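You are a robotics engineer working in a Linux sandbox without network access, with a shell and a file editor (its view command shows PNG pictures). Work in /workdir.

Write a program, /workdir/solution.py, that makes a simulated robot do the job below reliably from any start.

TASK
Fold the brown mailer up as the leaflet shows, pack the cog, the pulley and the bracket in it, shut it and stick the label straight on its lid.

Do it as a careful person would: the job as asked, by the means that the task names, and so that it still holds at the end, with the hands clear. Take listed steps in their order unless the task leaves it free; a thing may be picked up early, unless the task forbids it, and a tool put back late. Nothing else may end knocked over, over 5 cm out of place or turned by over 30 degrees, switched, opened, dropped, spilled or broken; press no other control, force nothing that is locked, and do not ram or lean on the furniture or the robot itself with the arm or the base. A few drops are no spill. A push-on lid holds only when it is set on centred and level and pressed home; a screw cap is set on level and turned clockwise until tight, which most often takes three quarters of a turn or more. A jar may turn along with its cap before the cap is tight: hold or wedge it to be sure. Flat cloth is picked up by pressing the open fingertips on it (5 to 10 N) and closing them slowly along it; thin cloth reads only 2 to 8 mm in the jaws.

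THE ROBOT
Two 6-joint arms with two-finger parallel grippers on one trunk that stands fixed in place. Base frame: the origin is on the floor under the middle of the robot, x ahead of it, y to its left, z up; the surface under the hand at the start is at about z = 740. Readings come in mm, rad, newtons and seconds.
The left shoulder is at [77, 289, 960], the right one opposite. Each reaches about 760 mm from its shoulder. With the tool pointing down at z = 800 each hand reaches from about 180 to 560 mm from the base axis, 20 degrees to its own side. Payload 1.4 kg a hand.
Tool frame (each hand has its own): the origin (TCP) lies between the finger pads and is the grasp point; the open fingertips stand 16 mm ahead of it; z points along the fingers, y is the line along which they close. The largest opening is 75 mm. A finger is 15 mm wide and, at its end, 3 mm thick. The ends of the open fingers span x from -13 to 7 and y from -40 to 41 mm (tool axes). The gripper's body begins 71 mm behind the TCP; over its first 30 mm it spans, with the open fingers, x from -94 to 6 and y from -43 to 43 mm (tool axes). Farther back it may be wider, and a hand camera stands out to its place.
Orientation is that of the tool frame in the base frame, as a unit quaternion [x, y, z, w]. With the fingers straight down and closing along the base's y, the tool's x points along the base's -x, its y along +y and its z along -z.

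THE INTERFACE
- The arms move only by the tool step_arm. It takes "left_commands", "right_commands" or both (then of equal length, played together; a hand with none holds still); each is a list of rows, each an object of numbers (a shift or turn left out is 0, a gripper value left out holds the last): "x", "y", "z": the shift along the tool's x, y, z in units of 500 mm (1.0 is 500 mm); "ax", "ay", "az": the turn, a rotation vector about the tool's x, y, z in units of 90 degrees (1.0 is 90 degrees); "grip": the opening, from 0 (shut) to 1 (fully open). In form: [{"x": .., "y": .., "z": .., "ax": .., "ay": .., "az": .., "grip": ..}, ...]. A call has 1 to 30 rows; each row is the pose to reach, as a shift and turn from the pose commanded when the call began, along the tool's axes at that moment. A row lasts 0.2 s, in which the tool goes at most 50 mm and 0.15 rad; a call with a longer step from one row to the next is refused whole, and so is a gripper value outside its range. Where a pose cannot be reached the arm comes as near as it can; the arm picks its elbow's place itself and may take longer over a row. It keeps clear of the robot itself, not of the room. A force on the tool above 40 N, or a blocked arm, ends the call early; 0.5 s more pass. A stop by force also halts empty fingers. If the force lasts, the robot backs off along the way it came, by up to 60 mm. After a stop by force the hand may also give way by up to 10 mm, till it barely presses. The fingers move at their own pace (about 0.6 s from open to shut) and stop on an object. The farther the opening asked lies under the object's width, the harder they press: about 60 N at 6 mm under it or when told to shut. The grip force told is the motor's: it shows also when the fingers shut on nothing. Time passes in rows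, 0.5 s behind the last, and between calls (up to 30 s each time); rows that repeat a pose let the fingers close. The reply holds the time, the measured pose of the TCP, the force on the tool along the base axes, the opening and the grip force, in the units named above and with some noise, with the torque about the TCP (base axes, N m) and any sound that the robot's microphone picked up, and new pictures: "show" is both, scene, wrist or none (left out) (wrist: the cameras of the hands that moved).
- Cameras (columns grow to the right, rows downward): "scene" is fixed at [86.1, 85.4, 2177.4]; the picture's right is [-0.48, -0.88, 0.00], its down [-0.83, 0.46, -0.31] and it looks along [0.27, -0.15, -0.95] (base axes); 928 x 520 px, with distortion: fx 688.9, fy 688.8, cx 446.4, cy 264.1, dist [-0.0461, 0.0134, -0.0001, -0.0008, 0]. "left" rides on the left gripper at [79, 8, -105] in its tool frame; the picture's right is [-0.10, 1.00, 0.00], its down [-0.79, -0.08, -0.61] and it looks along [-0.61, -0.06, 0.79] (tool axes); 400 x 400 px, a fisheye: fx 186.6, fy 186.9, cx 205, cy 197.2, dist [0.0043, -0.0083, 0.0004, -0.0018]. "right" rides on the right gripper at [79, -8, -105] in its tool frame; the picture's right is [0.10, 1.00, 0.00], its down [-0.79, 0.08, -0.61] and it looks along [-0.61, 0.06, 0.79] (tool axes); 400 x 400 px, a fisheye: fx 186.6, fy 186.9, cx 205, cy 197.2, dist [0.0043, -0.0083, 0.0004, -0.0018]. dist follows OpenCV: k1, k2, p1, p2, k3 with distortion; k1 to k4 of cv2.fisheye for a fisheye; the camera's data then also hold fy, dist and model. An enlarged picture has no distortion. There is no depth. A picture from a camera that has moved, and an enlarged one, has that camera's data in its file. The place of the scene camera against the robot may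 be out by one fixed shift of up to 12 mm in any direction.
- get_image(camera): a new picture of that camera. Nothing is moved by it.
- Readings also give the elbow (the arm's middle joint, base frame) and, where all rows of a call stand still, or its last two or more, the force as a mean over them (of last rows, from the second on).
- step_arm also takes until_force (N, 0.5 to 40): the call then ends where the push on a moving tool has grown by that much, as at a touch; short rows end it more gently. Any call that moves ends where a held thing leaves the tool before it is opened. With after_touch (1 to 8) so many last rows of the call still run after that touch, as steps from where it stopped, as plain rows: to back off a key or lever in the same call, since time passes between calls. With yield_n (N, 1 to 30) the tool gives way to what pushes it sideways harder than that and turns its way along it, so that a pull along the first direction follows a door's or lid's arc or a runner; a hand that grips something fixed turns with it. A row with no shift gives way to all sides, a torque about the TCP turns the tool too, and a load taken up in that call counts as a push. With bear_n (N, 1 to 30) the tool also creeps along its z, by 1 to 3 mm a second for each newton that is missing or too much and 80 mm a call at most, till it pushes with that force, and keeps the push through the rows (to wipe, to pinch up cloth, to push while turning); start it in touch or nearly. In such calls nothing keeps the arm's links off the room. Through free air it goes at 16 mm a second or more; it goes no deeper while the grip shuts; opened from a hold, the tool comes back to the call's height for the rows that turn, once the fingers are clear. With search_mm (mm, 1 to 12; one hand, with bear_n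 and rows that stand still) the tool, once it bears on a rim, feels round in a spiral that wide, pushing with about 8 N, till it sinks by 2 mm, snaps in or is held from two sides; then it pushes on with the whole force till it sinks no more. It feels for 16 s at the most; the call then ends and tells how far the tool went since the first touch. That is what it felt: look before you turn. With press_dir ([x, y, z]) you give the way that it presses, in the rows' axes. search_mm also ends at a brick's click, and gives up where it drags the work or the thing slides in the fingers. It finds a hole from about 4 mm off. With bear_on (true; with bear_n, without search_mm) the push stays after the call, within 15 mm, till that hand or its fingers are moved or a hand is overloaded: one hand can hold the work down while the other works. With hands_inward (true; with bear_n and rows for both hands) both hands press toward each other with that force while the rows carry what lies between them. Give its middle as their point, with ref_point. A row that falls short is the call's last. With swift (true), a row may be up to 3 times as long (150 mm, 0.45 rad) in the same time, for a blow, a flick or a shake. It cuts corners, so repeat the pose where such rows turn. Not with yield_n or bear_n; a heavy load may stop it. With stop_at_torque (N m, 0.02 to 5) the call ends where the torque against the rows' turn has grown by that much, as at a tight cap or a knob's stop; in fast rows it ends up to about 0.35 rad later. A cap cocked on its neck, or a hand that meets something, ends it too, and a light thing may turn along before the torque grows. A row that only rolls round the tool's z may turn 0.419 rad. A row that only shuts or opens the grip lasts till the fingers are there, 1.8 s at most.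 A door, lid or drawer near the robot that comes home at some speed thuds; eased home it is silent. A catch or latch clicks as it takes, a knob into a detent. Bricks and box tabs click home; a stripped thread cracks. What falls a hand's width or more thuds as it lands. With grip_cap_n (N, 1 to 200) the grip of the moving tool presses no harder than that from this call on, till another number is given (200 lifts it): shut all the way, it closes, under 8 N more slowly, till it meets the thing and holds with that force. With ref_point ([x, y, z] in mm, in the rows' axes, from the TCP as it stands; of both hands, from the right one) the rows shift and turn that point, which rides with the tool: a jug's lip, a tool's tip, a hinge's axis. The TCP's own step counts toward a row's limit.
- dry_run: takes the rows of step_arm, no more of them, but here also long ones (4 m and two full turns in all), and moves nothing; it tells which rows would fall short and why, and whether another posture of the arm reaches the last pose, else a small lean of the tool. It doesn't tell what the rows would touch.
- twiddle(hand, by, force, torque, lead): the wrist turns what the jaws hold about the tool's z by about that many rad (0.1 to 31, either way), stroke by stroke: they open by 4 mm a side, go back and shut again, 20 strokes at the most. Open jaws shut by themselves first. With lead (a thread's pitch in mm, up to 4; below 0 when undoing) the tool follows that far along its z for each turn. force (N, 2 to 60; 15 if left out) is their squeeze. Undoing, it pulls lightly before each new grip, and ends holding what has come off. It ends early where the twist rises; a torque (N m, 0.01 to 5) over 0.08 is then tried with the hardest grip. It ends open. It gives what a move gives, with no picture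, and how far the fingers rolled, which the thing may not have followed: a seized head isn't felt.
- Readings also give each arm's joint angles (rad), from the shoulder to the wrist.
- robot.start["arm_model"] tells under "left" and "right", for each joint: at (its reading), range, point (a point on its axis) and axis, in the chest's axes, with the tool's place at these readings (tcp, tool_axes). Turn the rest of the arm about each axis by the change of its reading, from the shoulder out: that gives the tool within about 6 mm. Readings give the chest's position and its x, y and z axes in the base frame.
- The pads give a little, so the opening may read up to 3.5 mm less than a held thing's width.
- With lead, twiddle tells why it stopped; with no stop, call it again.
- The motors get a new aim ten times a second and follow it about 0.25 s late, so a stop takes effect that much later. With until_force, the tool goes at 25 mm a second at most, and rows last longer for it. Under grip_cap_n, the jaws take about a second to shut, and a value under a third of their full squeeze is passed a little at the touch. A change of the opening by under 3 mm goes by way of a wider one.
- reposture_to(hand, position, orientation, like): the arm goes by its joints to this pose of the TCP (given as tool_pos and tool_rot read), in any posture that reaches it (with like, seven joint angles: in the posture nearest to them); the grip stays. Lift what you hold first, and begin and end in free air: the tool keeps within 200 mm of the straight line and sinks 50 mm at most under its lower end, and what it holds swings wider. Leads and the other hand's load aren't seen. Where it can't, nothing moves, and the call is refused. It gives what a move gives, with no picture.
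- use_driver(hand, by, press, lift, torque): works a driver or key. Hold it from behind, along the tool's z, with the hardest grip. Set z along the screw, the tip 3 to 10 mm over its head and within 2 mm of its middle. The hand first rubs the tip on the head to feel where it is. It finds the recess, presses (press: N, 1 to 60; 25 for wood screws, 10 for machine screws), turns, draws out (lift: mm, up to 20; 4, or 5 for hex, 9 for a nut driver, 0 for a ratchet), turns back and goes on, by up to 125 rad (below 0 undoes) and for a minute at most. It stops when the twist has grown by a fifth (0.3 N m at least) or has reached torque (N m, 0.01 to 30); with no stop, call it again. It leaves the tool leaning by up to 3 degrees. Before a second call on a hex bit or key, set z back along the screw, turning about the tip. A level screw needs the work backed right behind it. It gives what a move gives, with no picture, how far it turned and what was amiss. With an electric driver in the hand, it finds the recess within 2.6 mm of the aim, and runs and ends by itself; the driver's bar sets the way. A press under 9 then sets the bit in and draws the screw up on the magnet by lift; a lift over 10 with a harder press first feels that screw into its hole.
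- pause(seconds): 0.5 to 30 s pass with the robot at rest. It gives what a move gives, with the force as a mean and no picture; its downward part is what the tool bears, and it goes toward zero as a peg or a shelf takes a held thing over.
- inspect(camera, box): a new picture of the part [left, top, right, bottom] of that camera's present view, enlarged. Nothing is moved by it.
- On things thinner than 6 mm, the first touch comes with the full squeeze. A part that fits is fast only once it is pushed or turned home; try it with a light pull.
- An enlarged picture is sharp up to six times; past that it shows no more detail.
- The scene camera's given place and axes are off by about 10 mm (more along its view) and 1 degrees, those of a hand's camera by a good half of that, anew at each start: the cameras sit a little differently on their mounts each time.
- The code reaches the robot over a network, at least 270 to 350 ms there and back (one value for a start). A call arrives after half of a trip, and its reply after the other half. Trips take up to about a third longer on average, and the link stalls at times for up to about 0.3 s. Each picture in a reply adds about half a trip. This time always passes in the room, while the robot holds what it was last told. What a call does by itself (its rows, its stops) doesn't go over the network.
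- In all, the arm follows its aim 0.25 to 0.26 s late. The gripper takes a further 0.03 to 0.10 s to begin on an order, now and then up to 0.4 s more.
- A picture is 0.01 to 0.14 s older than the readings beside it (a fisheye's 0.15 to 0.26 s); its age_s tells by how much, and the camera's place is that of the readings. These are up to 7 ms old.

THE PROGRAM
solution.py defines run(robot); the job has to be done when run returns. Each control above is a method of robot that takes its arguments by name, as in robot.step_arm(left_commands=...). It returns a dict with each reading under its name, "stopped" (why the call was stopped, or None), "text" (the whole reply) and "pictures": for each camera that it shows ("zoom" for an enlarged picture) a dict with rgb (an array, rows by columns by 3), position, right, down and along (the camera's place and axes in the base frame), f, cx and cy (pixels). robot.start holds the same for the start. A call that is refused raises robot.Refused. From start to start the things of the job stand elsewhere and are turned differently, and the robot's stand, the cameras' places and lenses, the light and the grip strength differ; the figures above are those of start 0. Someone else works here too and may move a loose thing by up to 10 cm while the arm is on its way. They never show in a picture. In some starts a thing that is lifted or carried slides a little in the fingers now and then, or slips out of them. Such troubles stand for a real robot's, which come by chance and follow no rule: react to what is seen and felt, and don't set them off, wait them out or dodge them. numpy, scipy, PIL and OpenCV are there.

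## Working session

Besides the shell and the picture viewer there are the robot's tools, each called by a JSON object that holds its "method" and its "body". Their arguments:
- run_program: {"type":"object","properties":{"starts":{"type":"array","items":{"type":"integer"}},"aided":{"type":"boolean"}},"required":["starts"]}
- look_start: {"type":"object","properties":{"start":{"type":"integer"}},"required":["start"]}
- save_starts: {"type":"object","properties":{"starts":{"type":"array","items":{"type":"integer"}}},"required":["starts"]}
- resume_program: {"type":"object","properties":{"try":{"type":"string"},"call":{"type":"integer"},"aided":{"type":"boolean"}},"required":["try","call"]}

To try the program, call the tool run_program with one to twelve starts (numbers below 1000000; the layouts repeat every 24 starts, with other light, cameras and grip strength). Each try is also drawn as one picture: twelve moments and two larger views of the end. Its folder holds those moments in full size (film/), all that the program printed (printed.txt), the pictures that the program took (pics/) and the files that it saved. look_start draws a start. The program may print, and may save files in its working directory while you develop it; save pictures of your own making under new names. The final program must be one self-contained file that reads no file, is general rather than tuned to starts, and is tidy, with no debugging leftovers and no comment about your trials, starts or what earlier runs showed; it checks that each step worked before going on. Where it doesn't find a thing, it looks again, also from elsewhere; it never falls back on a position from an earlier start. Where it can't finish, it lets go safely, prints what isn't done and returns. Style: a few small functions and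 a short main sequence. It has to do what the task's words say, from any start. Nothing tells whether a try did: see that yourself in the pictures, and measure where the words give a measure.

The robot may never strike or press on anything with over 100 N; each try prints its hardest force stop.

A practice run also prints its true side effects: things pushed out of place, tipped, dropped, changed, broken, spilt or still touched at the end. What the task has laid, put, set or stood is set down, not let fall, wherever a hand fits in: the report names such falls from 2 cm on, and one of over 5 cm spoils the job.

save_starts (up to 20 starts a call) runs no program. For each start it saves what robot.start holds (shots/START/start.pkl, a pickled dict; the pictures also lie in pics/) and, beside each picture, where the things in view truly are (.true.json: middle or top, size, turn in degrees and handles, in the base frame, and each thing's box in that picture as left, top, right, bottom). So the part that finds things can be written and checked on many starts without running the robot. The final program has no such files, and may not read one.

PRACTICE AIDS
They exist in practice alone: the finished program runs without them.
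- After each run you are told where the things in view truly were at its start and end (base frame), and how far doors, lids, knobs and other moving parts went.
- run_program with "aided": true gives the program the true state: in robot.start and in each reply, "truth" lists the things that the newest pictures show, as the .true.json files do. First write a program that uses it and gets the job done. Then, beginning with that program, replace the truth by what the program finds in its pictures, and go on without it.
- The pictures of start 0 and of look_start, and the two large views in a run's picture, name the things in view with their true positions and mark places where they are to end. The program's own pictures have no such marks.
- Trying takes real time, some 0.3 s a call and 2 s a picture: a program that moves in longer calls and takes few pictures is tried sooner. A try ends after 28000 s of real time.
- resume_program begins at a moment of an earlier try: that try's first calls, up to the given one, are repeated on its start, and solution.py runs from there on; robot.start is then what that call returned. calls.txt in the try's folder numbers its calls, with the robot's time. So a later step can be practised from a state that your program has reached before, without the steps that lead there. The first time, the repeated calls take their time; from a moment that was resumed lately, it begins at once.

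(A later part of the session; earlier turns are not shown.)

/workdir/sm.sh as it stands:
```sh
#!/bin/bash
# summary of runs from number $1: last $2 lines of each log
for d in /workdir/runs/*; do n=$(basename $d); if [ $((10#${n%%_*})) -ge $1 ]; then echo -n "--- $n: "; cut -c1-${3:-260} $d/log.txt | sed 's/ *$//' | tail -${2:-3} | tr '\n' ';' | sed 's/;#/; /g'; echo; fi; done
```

{"method": "run_program", "body": {"starts": [25,26,28,33,34,46,30,31,32,35], "aided": true}}

```text
start 25: the program ran to its end; ended at 1055 s after 520 calls; force stops 1, the hardest at 40 N; side effects: none; picture: runs/090_start25/film.png
truly, at the start (base frame, mm): brown mailer middle [298.0, -69.0, 741.0], turned -105.0 degrees; cog middle [435.0, 305.0, 748.0], turned -142.0 degrees; brown mailer inside top [302.0, -71.0, 743.0], turned -105.0 degrees; pulley middle [444.0, 194.0, 748.0], turned -36.0 degrees; bracket middle [269.0, 163.0, 748.0], turned -173.0 degrees; label middle [519.0, -320.0, 815.0], turned -55.0 degrees; brown mailer left wall top middle [341.0, 90.0, 741.0], turned to -0.0 degrees (shut 90.0, open 0.0); brown mailer left inner wall middle [350.0, 125.0, 741.0], turned to -0.0 degrees (shut 90.0, open 0.0); brown mailer left outer wall middle [331.0, 54.0, 741.0], turned to -0.0 degrees (shut 90.0, open 0.0); brown mailer back wall middle [381.0, -92.0, 741.0], turned to -0.0 degrees (shut 90.0, open 0.0); brown mailer left front ear middle [246.0, 61.0, 741.0], turned to -0.0 degrees (shut 90.0, open 0.0); brown mailer right outer wall middle [265.0, -193.0, 741.0], turned to -0.0 degrees (shut 90.0, open 0.0); brown mailer right back ear middle [350.0, -200.0, 741.0], turned to 0.0 degrees (shut 90.0, open 0.0); brown mailer right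 wall top middle [255.0, -229.0, 741.0], turned to -0.0 degrees (shut 90.0, open 0.0); brown mailer front wall middle [216.0, -47.0, 741.0], turned to 0.0 degrees (shut 90.0, open 0.0); brown mailer right front ear middle [187.0, -156.0, 741.0], turned to -0.0 degrees (shut 90.0, open 0.0)
truly, at the end (base frame, mm): brown mailer middle [402.0, 107.0, 741.0], turned -88.0 degrees; pulley middle [417.0, 108.0, 751.0], turned -16.0 degrees; label middle [407.0, 85.0, 809.0], turned -88.0 degrees
truly, parts that move: brown mailer left wall top turns from 90 (shut) to 0 (open) degrees: -0 at the start, -0 to 94.2 on the way, 90 at the end; brown mailer left inner wall turns from 90 (shut) to 0 (open) degrees: -0 at the start, -0.1 to 119 on the way, 89.4 at the end; brown mailer left outer wall turns from 90 (shut) to 0 (open) degrees: -0 at the start, -0.1 to 90.1 on the way, 89.6 at the end; brown mailer back wall turns from 90 (shut) to 0 (open) degrees: -0 at the start, -0.3 to 144.9 on the way, 91.1 at the end; brown mailer left front ear turns from 90 (shut) to 0 (open) degrees: -0 at the start, -31.2 to 172 on the way, 89.4 at the end; brown mailer right outer wall turns from 90 (shut) to 0 (open) degrees: -0 at the start, -0.1 to 89.9 on the way, 89.7 at the end; brown mailer right back ear turns from 90 (shut) to 0 (open) degrees: 0 at the start, -17.9 to 147.5 on the way, 89.5 at the end; brown mailer right wall top turns from 90 (shut) to 0 (open) degrees: -0 at the start, -0 to 81 on the way, 78 at the end

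start 26: the program ran to its end; ended at 978 s after 498 calls; force stops 0; side effects: none; picture: runs/090_start26/film.png
truly, at the start (base frame, mm): brown mailer middle [448.0, 29.0, 741.0], turned -48.0 degrees; cog middle [357.0, 429.0, 748.0], turned 130.0 degrees; brown mailer inside top [451.0, 31.0, 743.0], turned -48.0 degrees; pulley middle [554.0, 421.0, 748.0], turned 157.0 degrees; bracket middle [391.0, 264.0, 748.0], turned -66.0 degrees; label middle [474.0, -330.0, 815.0], turned -98.0 degrees; brown mailer left inner wall middle [312.0, 177.0, 741.0], turned to -0.0 degrees (shut 90.0, open 0.0); brown mailer left wall top middle [337.0, 150.0, 741.0], turned to -0.0 degrees (shut 90.0, open 0.0); brown mailer left front ear middle [310.0, 55.0, 741.0], turned to -0.0 degrees (shut 90.0, open 0.0); brown mailer front wall middle [385.0, -29.0, 741.0], turned to 0.0 degrees (shut 90.0, open 0.0); brown mailer left back ear middle [434.0, 168.0, 741.0], turned to 0.0 degrees (shut 90.0, open 0.0); brown mailer left outer wall middle [362.0, 123.0, 741.0], turned to -0.0 degrees (shut 90.0, open 0.0); brown mailer left lid wing middle [500.0, 221.0, 741.0], turned to 0.0 degrees (shut 90.0, open 0.0); brown mailer right front ear middle [462.0, -111.0, 741.0], turned to -0.0 degrees (shut 90.0, open 0.0); brown mailer back wall middle [511.0, 86.0, 741.0], turned to -0.0 degrees (shut 90.0, open 0.0); brown mailer lid middle [573.0, 143.0, 741.0], turned to -0.0 degrees (shut 90.0, open 0.0)
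truly, at the end (base frame, mm): brown mailer middle [415.0, 78.0, 741.0], turned -90.0 degrees; pulley middle [430.0, 75.0, 751.0], turned 140.0 degrees; label middle [419.0, 57.0, 809.0], turned -91.0 degrees; label feeder middle [516.0, -336.0, 777.0], turned -98.0 degrees
truly, parts that move: brown mailer left inner wall turns from 90 (shut) to 0 (open) degrees: -0 at the start, -0 to 121 on the way, 89.2 at the end; brown mailer left wall top turns from 90 (shut) to 0 (open) degrees: -0 at the start, -0 to 94.9 on the way, 90.2 at the end; brown mailer left front ear turns from 90 (shut) to 0 (open) degrees: -0 at the start, -31.5 to 172 on the way, 89.4 at the end; brown mailer front wall turns from 90 (shut) to 0 (open) degrees: 0 at the start, 0 to 148.8 on the way, 86.7 at the end; brown mailer left back ear turns from 90 (shut) to 0 (open) degrees: 0 at the start, -6.6 to 151.1 on the way, 89.4 at the end; brown mailer left outer wall turns from 90 (shut) to 0 (open) degrees: -0 at the start, -0.9 to 90.4 on the way, 89.6 at the end; brown mailer left lid wing turns from 90 (shut) to 0 (open) degrees: 0 at the start, -1.5 to 167.4 on the way, 90.5 at the end; brown mailer right front ear turns from 90 (shut) to 0 (open) degrees: -0 at the start, -31.5 to 172 on the way, 89.5 at the end

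start 28: the program ran to its end; ended at 412 s after 274 calls; force stops 1, the hardest at 40 N; side effects: post box lid is still touched; picture: runs/090_start28/film.png
truly, at the start (base frame, mm): brown mailer middle [478.0, -143.0, 741.0], turned 155.0 degrees; cog middle [440.0, 164.0, 748.0], turned 141.0 degrees; brown mailer inside top [476.0, -147.0, 743.0], turned 155.0 degrees; pulley middle [592.0, 128.0, 748.0], turned -144.0 degrees; bracket middle [358.0, 361.0, 748.0], turned 47.0 degrees; label middle [571.0, -465.0, 815.0], turned -121.0 degrees; brown mailer right back ear middle [340.0, -171.0, 741.0], turned to 0.0 degrees (shut 90.0, open 0.0); brown mailer right lid wing middle [309.0, -250.0, 741.0], turned to 0.0 degrees (shut 90.0, open 0.0); brown mailer right wall top middle [329.0, -72.0, 741.0], turned to -0.0 degrees (shut 90.0, open 0.0); brown mailer right inner wall middle [296.0, -57.0, 741.0], turned to -0.0 degrees (shut 90.0, open 0.0); brown mailer right outer wall middle [363.0, -88.0, 741.0], turned to -0.0 degrees (shut 90.0, open 0.0); brown mailer back wall middle [441.0, -220.0, 741.0], turned to -0.0 degrees (shut 90.0, open 0.0); brown mailer lid middle [405.0, -296.0, 741.0], turned to -0.0 degrees (shut 90.0, open 0.0); brown mailer right front ear middle [412.0, -19.0, 741.0], turned to -0.0 degrees (shut 90.0, open 0.0); brown mailer tuck flap middle [371.0, -369.0, 741.0], turned to -0.0 degrees (shut 90.0, open 0.0); brown mailer front wall middle [514.0, -66.0, 741.0], turned to 0.0 degrees (shut 90.0, open 0.0)
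truly, at the end (base frame, mm): brown mailer middle [326.0, 26.0, 775.0], turned -116.0 degrees; cog middle [444.0, 425.0, 748.0], turned 166.0 degrees; brown mailer inside top [330.0, 25.0, 774.0], turned -116.0 degrees; pulley middle [579.0, 313.0, 748.0], turned -124.0 degrees; bracket middle [358.0, 361.0, 748.0], turned 47.0 degrees; label middle [571.0, -465.0, 815.0], turned -121.0 degrees; brown mailer lid middle [471.0, -45.0, 741.0], turned to 6.2 degrees (shut 90.0, open 0.0); brown mailer tuck flap middle [543.0, -81.0, 742.0], turned to 1.5 degrees (shut 90.0, open 0.0); brown mailer left inner wall middle [417.0, 198.0, 785.0], turned to 33.7 degrees (shut 90.0, open 0.0); brown mailer left wall top middle [395.0, 176.0, 768.0], turned to 10.1 degrees (shut 90.0, open 0.0); brown mailer back wall middle [396.0, -8.0, 745.0], turned to 23.7 degrees (shut 90.0, open 0.0); brown mailer right lid wing middle [423.0, -141.0, 742.0], turned to 1.2 degrees (shut 90.0, open 0.0); brown mailer left lid wing middle [518.0, 51.0, 742.0], turned to 0.4 degrees (shut 90.0, open 0.0); brown mailer left outer wall middle [380.0, 141.0, 771.0], turned to -6.7 degrees (shut 90.0, open 0.0); brown mailer left back ear middle [445.0, 93.0, 745.0], turned to 0.4 degrees (shut 90.0, open 0.0); brown mailer right back ear middle [345.0, -109.0, 745.0], turned to 0.5 degrees (shut 90.0, open 0.0)
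truly, parts that move: brown mailer right back ear turns from 90 (shut) to 0 (open) degrees: 0 at the start, -0.1 to 0.5 on the way, 0.5 at the end; brown mailer right lid wing turns from 90 (shut) to 0 (open) degrees: 0 at the start, 0 to 1.3 on the way, 1.2 at the end; brown mailer right wall top turns from 90 (shut) to 0 (open) degrees: -0 at the start, -0.1 to 30.3 on the way, 11.3 at the end; brown mailer right inner wall turns from 90 (shut) to 0 (open) degrees: -0 at the start, -0.2 to 63.4 on the way, 30.8 at the end; brown mailer right outer wall turns from 90 (shut) to 0 (open) degrees: -0 at the start, -0.6 to 1.7 on the way, 1.7 at the end; brown mailer back wall turns from 90 (shut) to 0 (open) degrees: -0 at the start, -5.6 to 54 on the way, 23.7 at the end; brown mailer lid turns from 90 (shut) to 0 (open) degrees: -0 at the start, -0 to 26.1 on the way, 6.2 at the end; brown mailer right front ear turns from 90 (shut) to 0 (open) degrees: -0 at the start, -0 to 0.5 on the way, 0.4 at the end

start 33: the program ran to its end; ended at 839 s after 432 calls; force stops 0; side effects: none; picture: runs/090_start33/film.png
truly, at the start (base frame, mm): brown mailer middle [455.0, 23.0, 741.0], turned -62.0 degrees; cog middle [456.0, 450.0, 748.0], turned -47.0 degrees; brown mailer inside top [458.0, 24.0, 743.0], turned -62.0 degrees; pulley middle [584.0, 287.0, 748.0], turned -107.0 degrees; bracket middle [723.0, 263.0, 748.0], turned 43.0 degrees; label middle [557.0, -295.0, 815.0], turned -97.0 degrees; brown mailer left inner wall middle [362.0, 201.0, 741.0], turned to -0.0 degrees (shut 90.0, open 0.0); brown mailer left wall top middle [379.0, 169.0, 741.0], turned to -0.0 degrees (shut 90.0, open 0.0); brown mailer left outer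 wall middle [396.0, 136.0, 741.0], turned to -0.0 degrees (shut 90.0, open 0.0); brown mailer left back ear middle [477.0, 161.0, 741.0], turned to 0.0 degrees (shut 90.0, open 0.0); brown mailer left front ear middle [328.0, 84.0, 741.0], turned to -0.0 degrees (shut 90.0, open 0.0); brown mailer left lid wing middle [555.0, 195.0, 741.0], turned to 0.0 degrees (shut 90.0, open 0.0); brown mailer front wall middle [379.0, -17.0, 741.0], turned to 0.0 degrees (shut 90.0, open 0.0); brown mailer back wall middle [531.0, 62.0, 741.0], turned to -0.0 degrees (shut 90.0, open 0.0); brown mailer right front ear middle [432.0, -116.0, 741.0], turned to -0.0 degrees (shut 90.0, open 0.0); brown mailer lid middle [605.0, 101.0, 741.0], turned to -0.0 degrees (shut 90.0, open 0.0)
truly, at the end (base frame, mm): brown mailer middle [400.0, 35.0, 741.0], turned -113.0 degrees; cog middle [407.0, -21.0, 751.0], turned -99.0 degrees; brown mailer inside top [403.0, 33.0, 743.0], turned -113.0 degrees; pulley middle [411.0, 30.0, 751.0], turned -138.0 degrees; bracket middle [447.0, 78.0, 751.0], turned -109.0 degrees; label middle [557.0, -295.0, 815.0], turned -97.0 degrees; brown mailer left lid wing middle [490.0, 113.0, 859.0], turned to -1.2 degrees (shut 90.0, open 0.0); brown mailer right lid wing middle [406.0, -84.0, 859.0], turned to -1.2 degrees (shut 90.0, open 0.0); brown mailer left wall top middle [435.0, 118.0, 809.0], turned to 92.6 degrees (shut 90.0, open 0.0); brown mailer right wall top middle [364.0, -48.0, 810.0], turned to 81.5 degrees (shut 90.0, open 0.0); brown mailer left outer wall middle [436.0, 121.0, 776.0], turned to 89.6 degrees (shut 90.0, open 0.0); brown mailer right outer wall middle [363.0, -51.0, 776.0], turned to 89.7 degrees (shut 90.0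, open 0.0); brown mailer left inner wall middle [433.0, 114.0, 776.0], turned to 86.8 degrees (shut 90.0, open 0.0); brown mailer right inner wall middle [366.0, -45.0, 777.0], turned to 97.9 degrees (shut 90.0, open 0.0); brown mailer tuck flap middle [449.0, 14.0, 940.0], turned to -0.6 degrees (shut 90.0, open 0.0); brown mailer lid middle [447.0, 15.0, 859.0], turned to -1.2 degrees (shut 90.0, open 0.0)
truly, parts that move: brown mailer left inner wall turns from 90 (shut) to 0 (open) degrees: -0 at the start, -0 to 120.3 on the way, 86.8 at the end; brown mailer left wall top turns from 90 (shut) to 0 (open) degrees: -0 at the start, -0 to 93.5 on the way, 92.6 at the end; brown mailer left outer wall turns from 90 (shut) to 0 (open) degrees: -0 at the start, -0.1 to 90.3 on the way, 89.6 at the end; brown mailer left back ear turns from 90 (shut) to 0 (open) degrees: 0 at the start, -6.6 to 151.5 on the way, 89.5 at the end; brown mailer left front ear turns from 90 (shut) to 0 (open) degrees: -0 at the start, -30 to 172 on the way, 89.5 at the end; brown mailer left lid wing turns from 90 (shut) to 0 (open) degrees: 0 at the start, -1.9 to 0.1 on the way, -1.2 at the end; brown mailer front wall turns from 90 (shut) to 0 (open) degrees: 0 at the start, -0.1 to 148.2 on the way, 90.1 at the end; brown mailer back wall turns from 90 (shut) to 0 (open) degrees: -0 at the start, -0.2 to 145 on the way, 90.3 at the end

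start 34: the program ran to its end; ended at 235 s after 184 calls; force stops 0; side effects: none; picture: runs/090_start34/film.png
truly, at the start (base frame, mm): brown mailer middle [452.0, 72.0, 741.0], turned -108.0 degrees; cog middle [636.0, 287.0, 748.0], turned -150.0 degrees; brown mailer inside top [456.0, 71.0, 743.0], turned -108.0 degrees; pulley middle [670.0, 410.0, 748.0], turned -4.0 degrees; bracket middle [719.0, 119.0, 748.0], turned 103.0 degrees; label middle [551.0, -453.0, 815.0], turned -78.0 degrees; brown mailer right inner wall middle [391.0, -120.0, 741.0], turned to -0.0 degrees (shut 90.0, open 0.0); brown mailer right wall top middle [402.0, -85.0, 741.0], turned to -0.0 degrees (shut 90.0, open 0.0); brown mailer right front ear middle [338.0, -10.0, 741.0], turned to -0.0 degrees (shut 90.0, open 0.0); brown mailer left front ear middle [406.0, 205.0, 741.0], turned to -0.0 degrees (shut 90.0, open 0.0); brown mailer right outer wall middle [413.0, -50.0, 741.0], turned to -0.0 degrees (shut 90.0, open 0.0); brown mailer front wall middle [371.0, 98.0, 741.0], turned to 0.0 degrees (shut 90.0, open 0.0); brown mailer right back ear middle [498.0, -61.0, 741.0], turned to 0.0 degrees (shut 90.0, open 0.0); brown mailer left outer wall middle [490.0, 193.0, 741.0], turned to -0.0 degrees (shut 90.0, open 0.0); brown mailer left wall top middle [502.0, 229.0, 741.0], turned to -0.0 degrees (shut 90.0, open 0.0); brown mailer left inner wall middle [513.0, 264.0, 741.0], turned to -0.0 degrees (shut 90.0, open 0.0)
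truly, at the end (base frame, mm): brown mailer middle [452.0, 72.0, 741.0], turned -108.0 degrees; cog middle [576.0, 385.0, 748.0], turned -141.0 degrees; brown mailer inside top [456.0, 71.0, 743.0], turned -108.0 degrees; pulley middle [670.0, 410.0, 748.0], turned -4.0 degrees; bracket middle [793.0, 117.0, 748.0], turned 119.0 degrees; label middle [551.0, -453.0, 815.0], turned -78.0 degrees
truly, parts that move: brown mailer right inner wall turns from 90 (shut) to 0 (open) degrees: -0 at the start, -0 to -0 on the way, -0 at the end; brown mailer right wall top turns from 90 (shut) to 0 (open) degrees: -0 at the start, -0 to -0 on the way, -0 at the end; brown mailer right front ear turns from 90 (shut) to 0 (open) degrees: -0 at the start, -0 to -0 on the way, -0 at the end; brown mailer left front ear turns from 90 (shut) to 0 (open) degrees: -0 at the start, -0 to -0 on the way, -0 at the end; brown mailer right outer wall turns from 90 (shut) to 0 (open) degrees: -0 at the start, -0 to -0 on the way, -0 at the end; brown mailer front wall turns from 90 (shut) to 0 (open) degrees: 0 at the start, 0 to 0 on the way, 0 at the end; brown mailer right back ear turns from 90 (shut) to 0 (open) degrees: 0 at the start, 0 to 0 on the way, 0 at the end; brown mailer left outer wall turns from 90 (shut) to 0 (open) degrees: -0 at the start, -0 to -0 on the way, -0 at the end

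start 46: the program ran to its end; ended at 1055 s after 519 calls; force stops 0; side effects: none; picture: runs/090_start46/film.png
truly, at the start (base frame, mm): brown mailer middle [536.0, 82.0, 741.0], turned 143.0 degrees; cog middle [551.0, 510.0, 748.0], turned 37.0 degrees; brown mailer inside top [534.0, 79.0, 743.0], turned 143.0 degrees; pulley middle [325.0, 352.0, 748.0], turned -128.0 degrees; bracket middle [612.0, 414.0, 748.0], turned 67.0 degrees; label middle [538.0, -260.0, 815.0], turned -90.0 degrees; brown mailer right lid wing middle [349.0, 10.0, 741.0], turned to 0.0 degrees (shut 90.0, open 0.0); brown mailer tuck flap middle [387.0, -119.0, 741.0], turned to -0.0 degrees (shut 90.0, open 0.0); brown mailer right back ear middle [395.0, 82.0, 741.0], turned to 0.0 degrees (shut 90.0, open 0.0); brown mailer lid middle [435.0, -54.0, 741.0], turned to -0.0 degrees (shut 90.0, open 0.0); brown mailer right inner wall middle [374.0, 202.0, 741.0], turned to -0.0 degrees (shut 90.0, open 0.0); brown mailer right wall top middle [404.0, 180.0, 741.0], turned to -0.0 degrees (shut 90.0, open 0.0); brown mailer back wall middle [485.0, 13.0, 741.0], turned to -0.0 degrees (shut 90.0, open 0.0); brown mailer right outer wall middle [434.0, 158.0, 741.0], turned to -0.0 degrees (shut 90.0, open 0.0); brown mailer right front ear middle [496.0, 216.0, 741.0], turned to -0.0 degrees (shut 90.0, open 0.0); brown mailer left lid wing middle [521.0, -118.0, 741.0], turned to 0.0 degrees (shut 90.0, open 0.0)
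truly, at the end (base frame, mm): brown mailer middle [390.0, 122.0, 741.0], turned -88.0 degrees; pulley middle [406.0, 122.0, 751.0], turned -133.0 degrees; label middle [389.0, 99.0, 809.0], turned -87.0 degrees; brown mailer left wall top middle [386.0, 212.0, 810.0], turned to 89.9 degrees (shut 90.0, open 0.0); brown mailer left front ear middle [356.0, 211.0, 775.0], turned to 89.5 degrees (shut 90.0, open 0.0)
truly, parts that move: brown mailer right lid wing turns from 90 (shut) to 0 (open) degrees: 0 at the start, -0.6 to 166 on the way, 89.2 at the end; brown mailer tuck flap turns from 90 (shut) to 0 (open) degrees: -0 at the start, -1.5 to 121.6 on the way, 88 at the end; brown mailer right back ear turns from 90 (shut) to 0 (open) degrees: 0 at the start, -19.1 to 149.7 on the way, 89.5 at the end; brown mailer lid turns from 90 (shut) to 0 (open) degrees: -0 at the start, -2.1 to 91.9 on the way, 91.5 at the end; brown mailer right inner wall turns from 90 (shut) to 0 (open) degrees: -0 at the start, -0 to 117.6 on the way, 99.5 at the end; brown mailer right wall top turns from 90 (shut) to 0 (open) degrees: -0 at the start, -0.1 to 81.8 on the way, 79.8 at the end; brown mailer back wall turns from 90 (shut) to 0 (open) degrees: -0 at the start, -0.2 to 144.8 on the way, 91.1 at the end; brown mailer right outer wall turns from 90 (shut) to 0 (open) degrees: -0 at the start, -0.1 to 90.2 on the way, 89.7 at the end

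start 30: the program ran to its end; ended at 202 s after 178 calls; force stops 0; side effects: none; picture: runs/090_start30/film.png
truly, at the start (base frame, mm): brown mailer middle [466.0, -8.0, 741.0], turned -113.0 degrees; cog middle [709.0, 154.0, 748.0], turned -139.0 degrees; brown mailer inside top [470.0, -9.0, 743.0], turned -113.0 degrees; pulley middle [354.0, 224.0, 748.0], turned 31.0 degrees; bracket middle [581.0, 324.0, 748.0], turned 96.0 degrees; label middle [558.0, -283.0, 815.0], turned -103.0 degrees; label feeder middle [600.0, -293.0, 777.0], turned -103.0 degrees; brown mailer right inner wall middle [386.0, -192.0, 741.0], turned to -0.0 degrees (shut 90.0, open 0.0); brown mailer right wall top middle [401.0, -159.0, 741.0], turned to -0.0 degrees (shut 90.0, open 0.0); brown mailer right outer wall middle [415.0, -125.0, 741.0], turned to -0.0 degrees (shut 90.0, open 0.0); brown mailer right back ear middle [498.0, -144.0, 741.0], turned to 0.0 degrees (shut 90.0, open 0.0); brown mailer right lid wing middle [579.0, -173.0, 741.0], turned to 0.0 degrees (shut 90.0, open 0.0)
truly, at the end (base frame, mm): brown mailer middle [466.0, -8.0, 741.0], turned -113.0 degrees; cog middle [709.0, 154.0, 748.0], turned -139.0 degrees; brown mailer inside top [470.0, -9.0, 743.0], turned -113.0 degrees; pulley middle [368.0, 451.0, 748.0], turned 70.0 degrees; bracket middle [581.0, 324.0, 748.0], turned 96.0 degrees; label middle [558.0, -283.0, 815.0], turned -103.0 degrees
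truly, parts that move: brown mailer right inner wall turns from 90 (shut) to 0 (open) degrees: -0 at the start, -0 to -0 on the way, -0 at the end; brown mailer right wall top turns from 90 (shut) to 0 (open) degrees: -0 at the start, -0 to -0 on the way, -0 at the end; brown mailer right outer wall turns from 90 (shut) to 0 (open) degrees: -0 at the start, -0 to -0 on the way, -0 at the end; brown mailer right back ear turns from 90 (shut) to 0 (open) degrees: 0 at the start, 0 to 0 on the way, 0 at the end; brown mailer right lid wing turns from 90 (shut) to 0 (open) degrees: 0 at the start, 0 to 0 on the way, 0 at the end; brown mailer left front ear turns from 90 (shut) to 0 (open) degrees: -0 at the start, -0 to -0 on the way, -0 at the end; brown mailer left outer wall turns from 90 (shut) to 0 (open) degrees: -0 at the start, -0 to -0 on the way, -0 at the end; brown mailer left wall top turns from 90 (shut) to 0 (open) degrees: -0 at the start, -0 to -0 on the way, -0 at the end

start 31: the program ran to its end; ended at 1069 s after 556 calls; force stops 2, the hardest at 40 N; side effects: none; picture: runs/090_start31/film.png
truly, at the start (base frame, mm): brown mailer middle [384.0, -142.0, 741.0], turned 32.0 degrees; cog middle [332.0, 258.0, 748.0], turned -29.0 degrees; brown mailer inside top [382.0, -139.0, 743.0], turned 32.0 degrees; pulley middle [402.0, 312.0, 748.0], turned 114.0 degrees; bracket middle [500.0, 81.0, 748.0], turned -136.0 degrees; label middle [523.0, -407.0, 815.0], turned -90.0 degrees; brown mailer left back ear middle [244.0, -130.0, 741.0], turned to 0.0 degrees (shut 90.0, open 0.0); brown mailer back wall middle [339.0, -69.0, 741.0], turned to -0.0 degrees (shut 90.0, open 0.0); brown mailer tuck flap middle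 [253.0, 71.0, 741.0], turned to -0.0 degrees (shut 90.0, open 0.0); brown mailer left outer wall middle [276.0, -209.0, 741.0], turned to -0.0 degrees (shut 90.0, open 0.0); brown mailer lid middle [295.0, 2.0, 741.0], turned to -0.0 degrees (shut 90.0, open 0.0); brown mailer left lid wing middle [204.0, -54.0, 741.0], turned to 0.0 degrees (shut 90.0, open 0.0); brown mailer left wall top middle [244.0, -229.0, 741.0], turned to -0.0 degrees (shut 90.0, open 0.0); brown mailer right lid wing middle [386.0, 58.0, 741.0], turned to 0.0 degrees (shut 90.0, open 0.0); brown mailer left front ear middle [332.0, -273.0, 741.0], turned to -0.0 degrees (shut 90.0, open 0.0); brown mailer front wall middle [429.0, -214.0, 741.0], turned to 0.0 degrees (shut 90.0, open 0.0)
truly, at the end (base frame, mm): brown mailer middle [402.0, 18.0, 741.0], turned -91.0 degrees; pulley middle [415.0, 20.0, 751.0], turned 110.0 degrees; label middle [405.0, -4.0, 809.0], turned -89.0 degrees
truly, parts that move: brown mailer left back ear turns from 90 (shut) to 0 (open) degrees: 0 at the start, -17.2 to 151.5 on the way, 89.4 at the end; brown mailer back wall turns from 90 (shut) to 0 (open) degrees: -0 at the start, -0.3 to 144.8 on the way, 91.1 at the end; brown mailer tuck flap turns from 90 (shut) to 0 (open) degrees: -0 at the start, -0.2 to 121.9 on the way, 88.1 at the end; brown mailer left outer wall turns from 90 (shut) to 0 (open) degrees: -0 at the start, -0.8 to 90.2 on the way, 89.6 at the end; brown mailer lid turns from 90 (shut) to 0 (open) degrees: -0 at the start, -1.1 to 91.8 on the way, 91.5 at the end; brown mailer left lid wing turns from 90 (shut) to 0 (open) degrees: 0 at the start, -0.6 to 165.6 on the way, 89.1 at the end; brown mailer left wall top turns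 from 90 (shut) to 0 (open) degrees: -0 at the start, -0 to 93.6 on the way, 87.9 at the end; brown mailer right lid wing turns from 90 (shut) to 0 (open) degrees: 0 at the start, -0.6 to 165.5 on the way, 89.2 at the end

start 32: the program ran to its end; ended at 1004 s after 517 calls; force stops 0; side effects: none; picture: runs/090_start32/film.png
truly, at the start (base frame, mm): brown mailer middle [449.0, -118.0, 741.0], turned -66.0 degrees; cog middle [393.0, 354.0, 748.0], turned 81.0 degrees; brown mailer inside top [453.0, -116.0, 743.0], turned -66.0 degrees; pulley middle [503.0, 102.0, 748.0], turned -2.0 degrees; bracket middle [340.0, 217.0, 748.0], turned 100.0 degrees; label middle [378.0, -393.0, 815.0], turned -95.0 degrees; brown mailer front wall middle [371.0, -152.0, 741.0], turned to 0.0 degrees (shut 90.0, open 0.0); brown mailer right front ear middle [418.0, -255.0, 741.0], turned to -0.0 degrees (shut 90.0, open 0.0); brown mailer left front ear middle [327.0, -49.0, 741.0], turned to -0.0 degrees (shut 90.0, open 0.0); brown mailer right outer wall middle [501.0, -235.0, 741.0], turned to -0.0 degrees (shut 90.0, open 0.0); brown mailer left outer wall middle [398.0, -1.0, 741.0], turned to -0.0 degrees (shut 90.0, open 0.0); brown mailer back wall middle [528.0, -84.0, 741.0], turned to -0.0 degrees (shut 90.0, open 0.0); brown mailer right wall top middle [516.0, -269.0, 741.0], turned to -0.0 degrees (shut 90.0, open 0.0); brown mailer left wall top middle [383.0, 33.0, 741.0], turned to -0.0 degrees (shut 90.0, open 0.0); label feeder middle [420.0, -396.0, 777.0], turned -95.0 degrees; brown mailer right back ear middle [572.0, -187.0, 741.0], turned to 0.0 degrees (shut 90.0, open 0.0)
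truly, at the end (base frame, mm): brown mailer middle [412.0, 17.0, 741.0], turned -92.0 degrees; pulley middle [426.0, 15.0, 751.0], turned 23.0 degrees; label middle [413.0, -4.0, 809.0], turned -93.0 degrees; label feeder middle [420.0, -396.0, 777.0], turned -95.0 degrees
truly, parts that move: brown mailer front wall turns from 90 (shut) to 0 (open) degrees: 0 at the start, 0 to 147.2 on the way, 89.2 at the end; brown mailer right front ear turns from 90 (shut) to 0 (open) degrees: -0 at the start, -27.9 to 172 on the way, 89.5 at the end; brown mailer left front ear turns from 90 (shut) to 0 (open) degrees: -0 at the start, -27.9 to 172 on the way, 89.4 at the end; brown mailer right outer wall turns from 90 (shut) to 0 (open) degrees: -0 at the start, -0.1 to 90.4 on the way, 89.7 at the end; brown mailer left outer wall turns from 90 (shut) to 0 (open) degrees: -0 at the start, -0.1 to 90.2 on the way, 89.6 at the end; brown mailer back wall turns from 90 (shut) to 0 (open) degrees: -0 at the start, -0.3 to 145 on the way, 91.1 at the end; brown mailer right wall top turns from 90 (shut) to 0 (open) degrees: -0 at the start, -0 to 82.4 on the way, 78.8 at the end; brown mailer left wall top turns from 90 (shut) to 0 (open) degrees: -0 at the start, -0 to 92.9 on the way, 88.7 at the end

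start 35: the program ran to its end; ended at 1034 s after 525 calls; force stops 0; side effects: none; picture: runs/090_start35/film.png
truly, at the start (base frame, mm): brown mailer middle [553.0, -33.0, 741.0], turned 73.0 degrees; cog middle [350.0, 332.0, 748.0], turned -129.0 degrees; brown mailer inside top [550.0, -32.0, 743.0], turned 73.0 degrees; pulley middle [489.0, 204.0, 748.0], turned 28.0 degrees; bracket middle [615.0, 300.0, 748.0], turned 31.0 degrees; label middle [568.0, -432.0, 815.0], turned -66.0 degrees; brown mailer left lid wing middle [361.0, -86.0, 741.0], turned to 0.0 degrees (shut 90.0, open 0.0); brown mailer right lid wing middle [423.0, 118.0, 741.0], turned to 0.0 degrees (shut 90.0, open 0.0); brown mailer left back ear middle [440.0, -117.0, 741.0], turned to 0.0 degrees (shut 90.0, open 0.0); brown mailer tuck flap middle [315.0, 39.0, 741.0], turned to -0.0 degrees (shut 90.0, open 0.0); brown mailer lid middle [391.0, 16.0, 741.0], turned to -0.0 degrees (shut 90.0, open 0.0); brown mailer right back ear middle [506.0, 99.0, 741.0], turned to 0.0 degrees (shut 90.0, open 0.0); brown mailer back wall middle [471.0, -8.0, 741.0], turned to -0.0 degrees (shut 90.0, open 0.0); brown mailer left wall top middle [505.0, -191.0, 741.0], turned to -0.0 degrees (shut 90.0, open 0.0); brown mailer left outer wall middle [516.0, -155.0, 741.0], turned to -0.0 degrees (shut 90.0, open 0.0); brown mailer left inner wall middle [495.0, -226.0, 741.0], turned to -0.0 degrees (shut 90.0, open 0.0)
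truly, at the end (base frame, mm): brown mailer middle [410.0, 23.0, 741.0], turned -90.0 degrees; pulley middle [427.0, 21.0, 751.0], turned 34.0 degrees; label middle [410.0, 3.0, 809.0], turned -89.0 degrees; brown mailer lid middle [411.0, 23.0, 807.0], turned to 91.8 degrees (shut 90.0, open 0.0); brown mailer back wall middle [461.0, 23.0, 776.0], turned to 90.9 degrees (shut 90.0, open 0.0); brown mailer right wall top middle [411.0, -67.0, 810.0], turned to 82.4 degrees (shut 90.0, open 0.0); brown mailer right lid wing middle [413.0, -59.0, 782.0], turned to 89.2 degrees (shut 90.0, open 0.0); brown mailer right inner wall middle [411.0, -63.0, 777.0], turned to 97.0 degrees (shut 90.0, open 0.0); brown mailer tuck flap middle [361.0, 23.0, 774.0], turned to 87.8 degrees (shut 90.0, open 0.0); brown mailer front wall middle [358.0, 23.0, 775.0], turned to 89.2 degrees (shut 90.0, open 0.0); brown mailer right outer wall middle [411.0, -70.0, 776.0], turned to 89.6 degrees (shut 90.0, open 0.0); brown mailer right front ear middle [382.0, -67.0, 774.0], turned to 89.5 degrees (shut 90.0, open 0.0); brown mailer left wall top middle [410.0, 113.0, 810.0], turned to 89.6 degrees (shut 90.0, open 0.0); brown mailer left lid wing middle [412.0, 105.0, 782.0], turned to 89.1 degrees (shut 90.0, open 0.0); brown mailer left inner wall middle [410.0, 109.0, 776.0], turned to 89.8 degrees (shut 90.0, open 0.0); brown mailer left outer wall middle [410.0, 117.0, 776.0], turned to 89.6 degrees (shut 90.0, open 0.0)
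truly, parts that move: brown mailer left lid wing turns from 90 (shut) to 0 (open) degrees: 0 at the start, -1.5 to 166.6 on the way, 89.1 at the end; brown mailer right lid wing turns from 90 (shut) to 0 (open) degrees: 0 at the start, -1.5 to 166.2 on the way, 89.2 at the end; brown mailer left back ear turns from 90 (shut) to 0 (open) degrees: 0 at the start, -7.3 to 152.2 on the way, 89.4 at the end; brown mailer tuck flap turns from 90 (shut) to 0 (open) degrees: -0 at the start, -0.2 to 123.1 on the way, 87.8 at the end; brown mailer lid turns from 90 (shut) to 0 (open) degrees: -0 at the start, -2.7 to 91.9 on the way, 91.8 at the end; brown mailer right back ear turns from 90 (shut) to 0 (open) degrees: 0 at the start, -18.8 to 150.1 on the way, 89.5 at the end; brown mailer back wall turns from 90 (shut) to 0 (open) degrees: -0 at the start, -0.3 to 145.4 on the way, 90.9 at the end; brown mailer left wall top turns from 90 (shut) to 0 (open) degrees: -0 at the start, -0 to 93.9 on the way, 89.6 at the end
```

```bash
cd /workdir; ./sm.sh 90 3
```

```text
--- 090_start25: #502 stick_label X=402 Y=107 yaw=-88  !tuck+16; 520 labelling; 520 == labelling;
--- 090_start26: #480 stick_label   !lid-5 !tuck+35; 498 labelling; 498 == labelling;
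--- 090_start28: #247 lift_flap   0.74; 255 STOP row 2 (right hand): the force on the tool passed its limit at 40 N; 274 FAIL main:52 walls steps:100 start_walls steps:17 regrip arm:21 require arm.Failed: the side flap slipped from the fingers;
--- 090_start30: #172 found pulley (-3.6 -5.1) 0.56; 176 close look cog ((-34 11) 0) 0.47; 178 FAIL main:33 clear parts:161 make_ready arm.Failed: the parts cannot be brought out of the way;
--- 090_start31: #538 stick_label RT=80  !tuck+39; 556 labelling; 556 == labelling;
--- 090_start32: #499 stick_label (403 26 -90) lid=93; 517 labelling  ERR (0.6 -1.6 0.1); 517 == labelling;
--- 090_start33: #427 == packing; 432 fold_flaps   !RI-13 0.49; 432 FAIL shut:106 fold_flaps lab:23 look fold:149 look arm:21 require arm.Failed: the mailer is not to be seen as it should be;
--- 090_start34: #178 found pulley (0.5 -5.1) 0.94; 182 close look bracket ((30 17) 12) 0.41; 184 FAIL main:33 clear parts:161 make_ready arm.Failed: the parts cannot be brought out of the way;
--- 090_start35: #514 in hand ((2.4 0.8) -0) 0.89; 515 lay_label LI=90  !lid+8 !tuck-30; 524 FAIL main:93 labelling label:122 stick_label calib:82 park arm:223 jump dbg:39 call robot_link:67 call robot_link:53 _answer Refused: it found no way there; nothing moved;
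--- 090_start46: #501 stick_label  ERR (2.4 -0.9 0.4) !lid-6 !tuck+33; 519 labelling LT=90; 519 == labelling;
```

```bash
cd /workdir; ls; ls dev; wc -l dev/*.py; cat solution.py
```

```text
dev
dev_c6
dev_c8a
dev_c9a
dry.sh
e_front.py
feas.py
fl.sh
last.sh
lay.py
lg.sh
lk.py
mont.sh
ov.py
pics
runs
shots
sm.sh
solution.py
start0
sub.py
t1.py
t10.py
t11.py
t12.py
t13.py
t14.py
t15.py
t16.py
t17.py
t18.py
t19.py
t2.py
t20.py
t21.py
t22.py
t23.py
t24.py
t25.py
t26.py
t27.py
t28.py
t29.py
t3.py
t30.py
t31.py
t32.py
t33.py
t34.py
t35.py
t36.py
t37.py
t38.py
t39.py
t4.py
t40.py
t41.py
t42.py
t43.py
t44.py
t45.py
t46.py
t47.py
t48.py
t5.py
t6.py
t7.py
t8.py
t9.py
tile.py
v
__pycache__
arm.py
box.py
cal14.pkl
cal23.pkl
calib.py
cam.py
dbg.py
design.py
dry.py
exp.py
fold.py
kin.py
lab.py
label.py
low.pkl
main.py
parts.py
shape.py
shut.py
sights14.pkl
sights23.pkl
steps.py
steps_old1.py
table.py
   248 dev/arm.py
   100 dev/box.py
   121 dev/calib.py
   184 dev/cam.py
    61 dev/dbg.py
    48 dev/design.py
    38 dev/dry.py
   114 dev/exp.py
   163 dev/fold.py
   140 dev/kin.py
    76 dev/lab.py
   129 dev/label.py
    97 dev/main.py
   205 dev/parts.py
    53 dev/shape.py
   132 dev/shut.py
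   305 dev/steps.py
   169 dev/steps_old1.py
    81 dev/table.py
  2464 total
import sys; sys.path.insert(0,'/workdir/dev')
from lab import *
run=runner()
```

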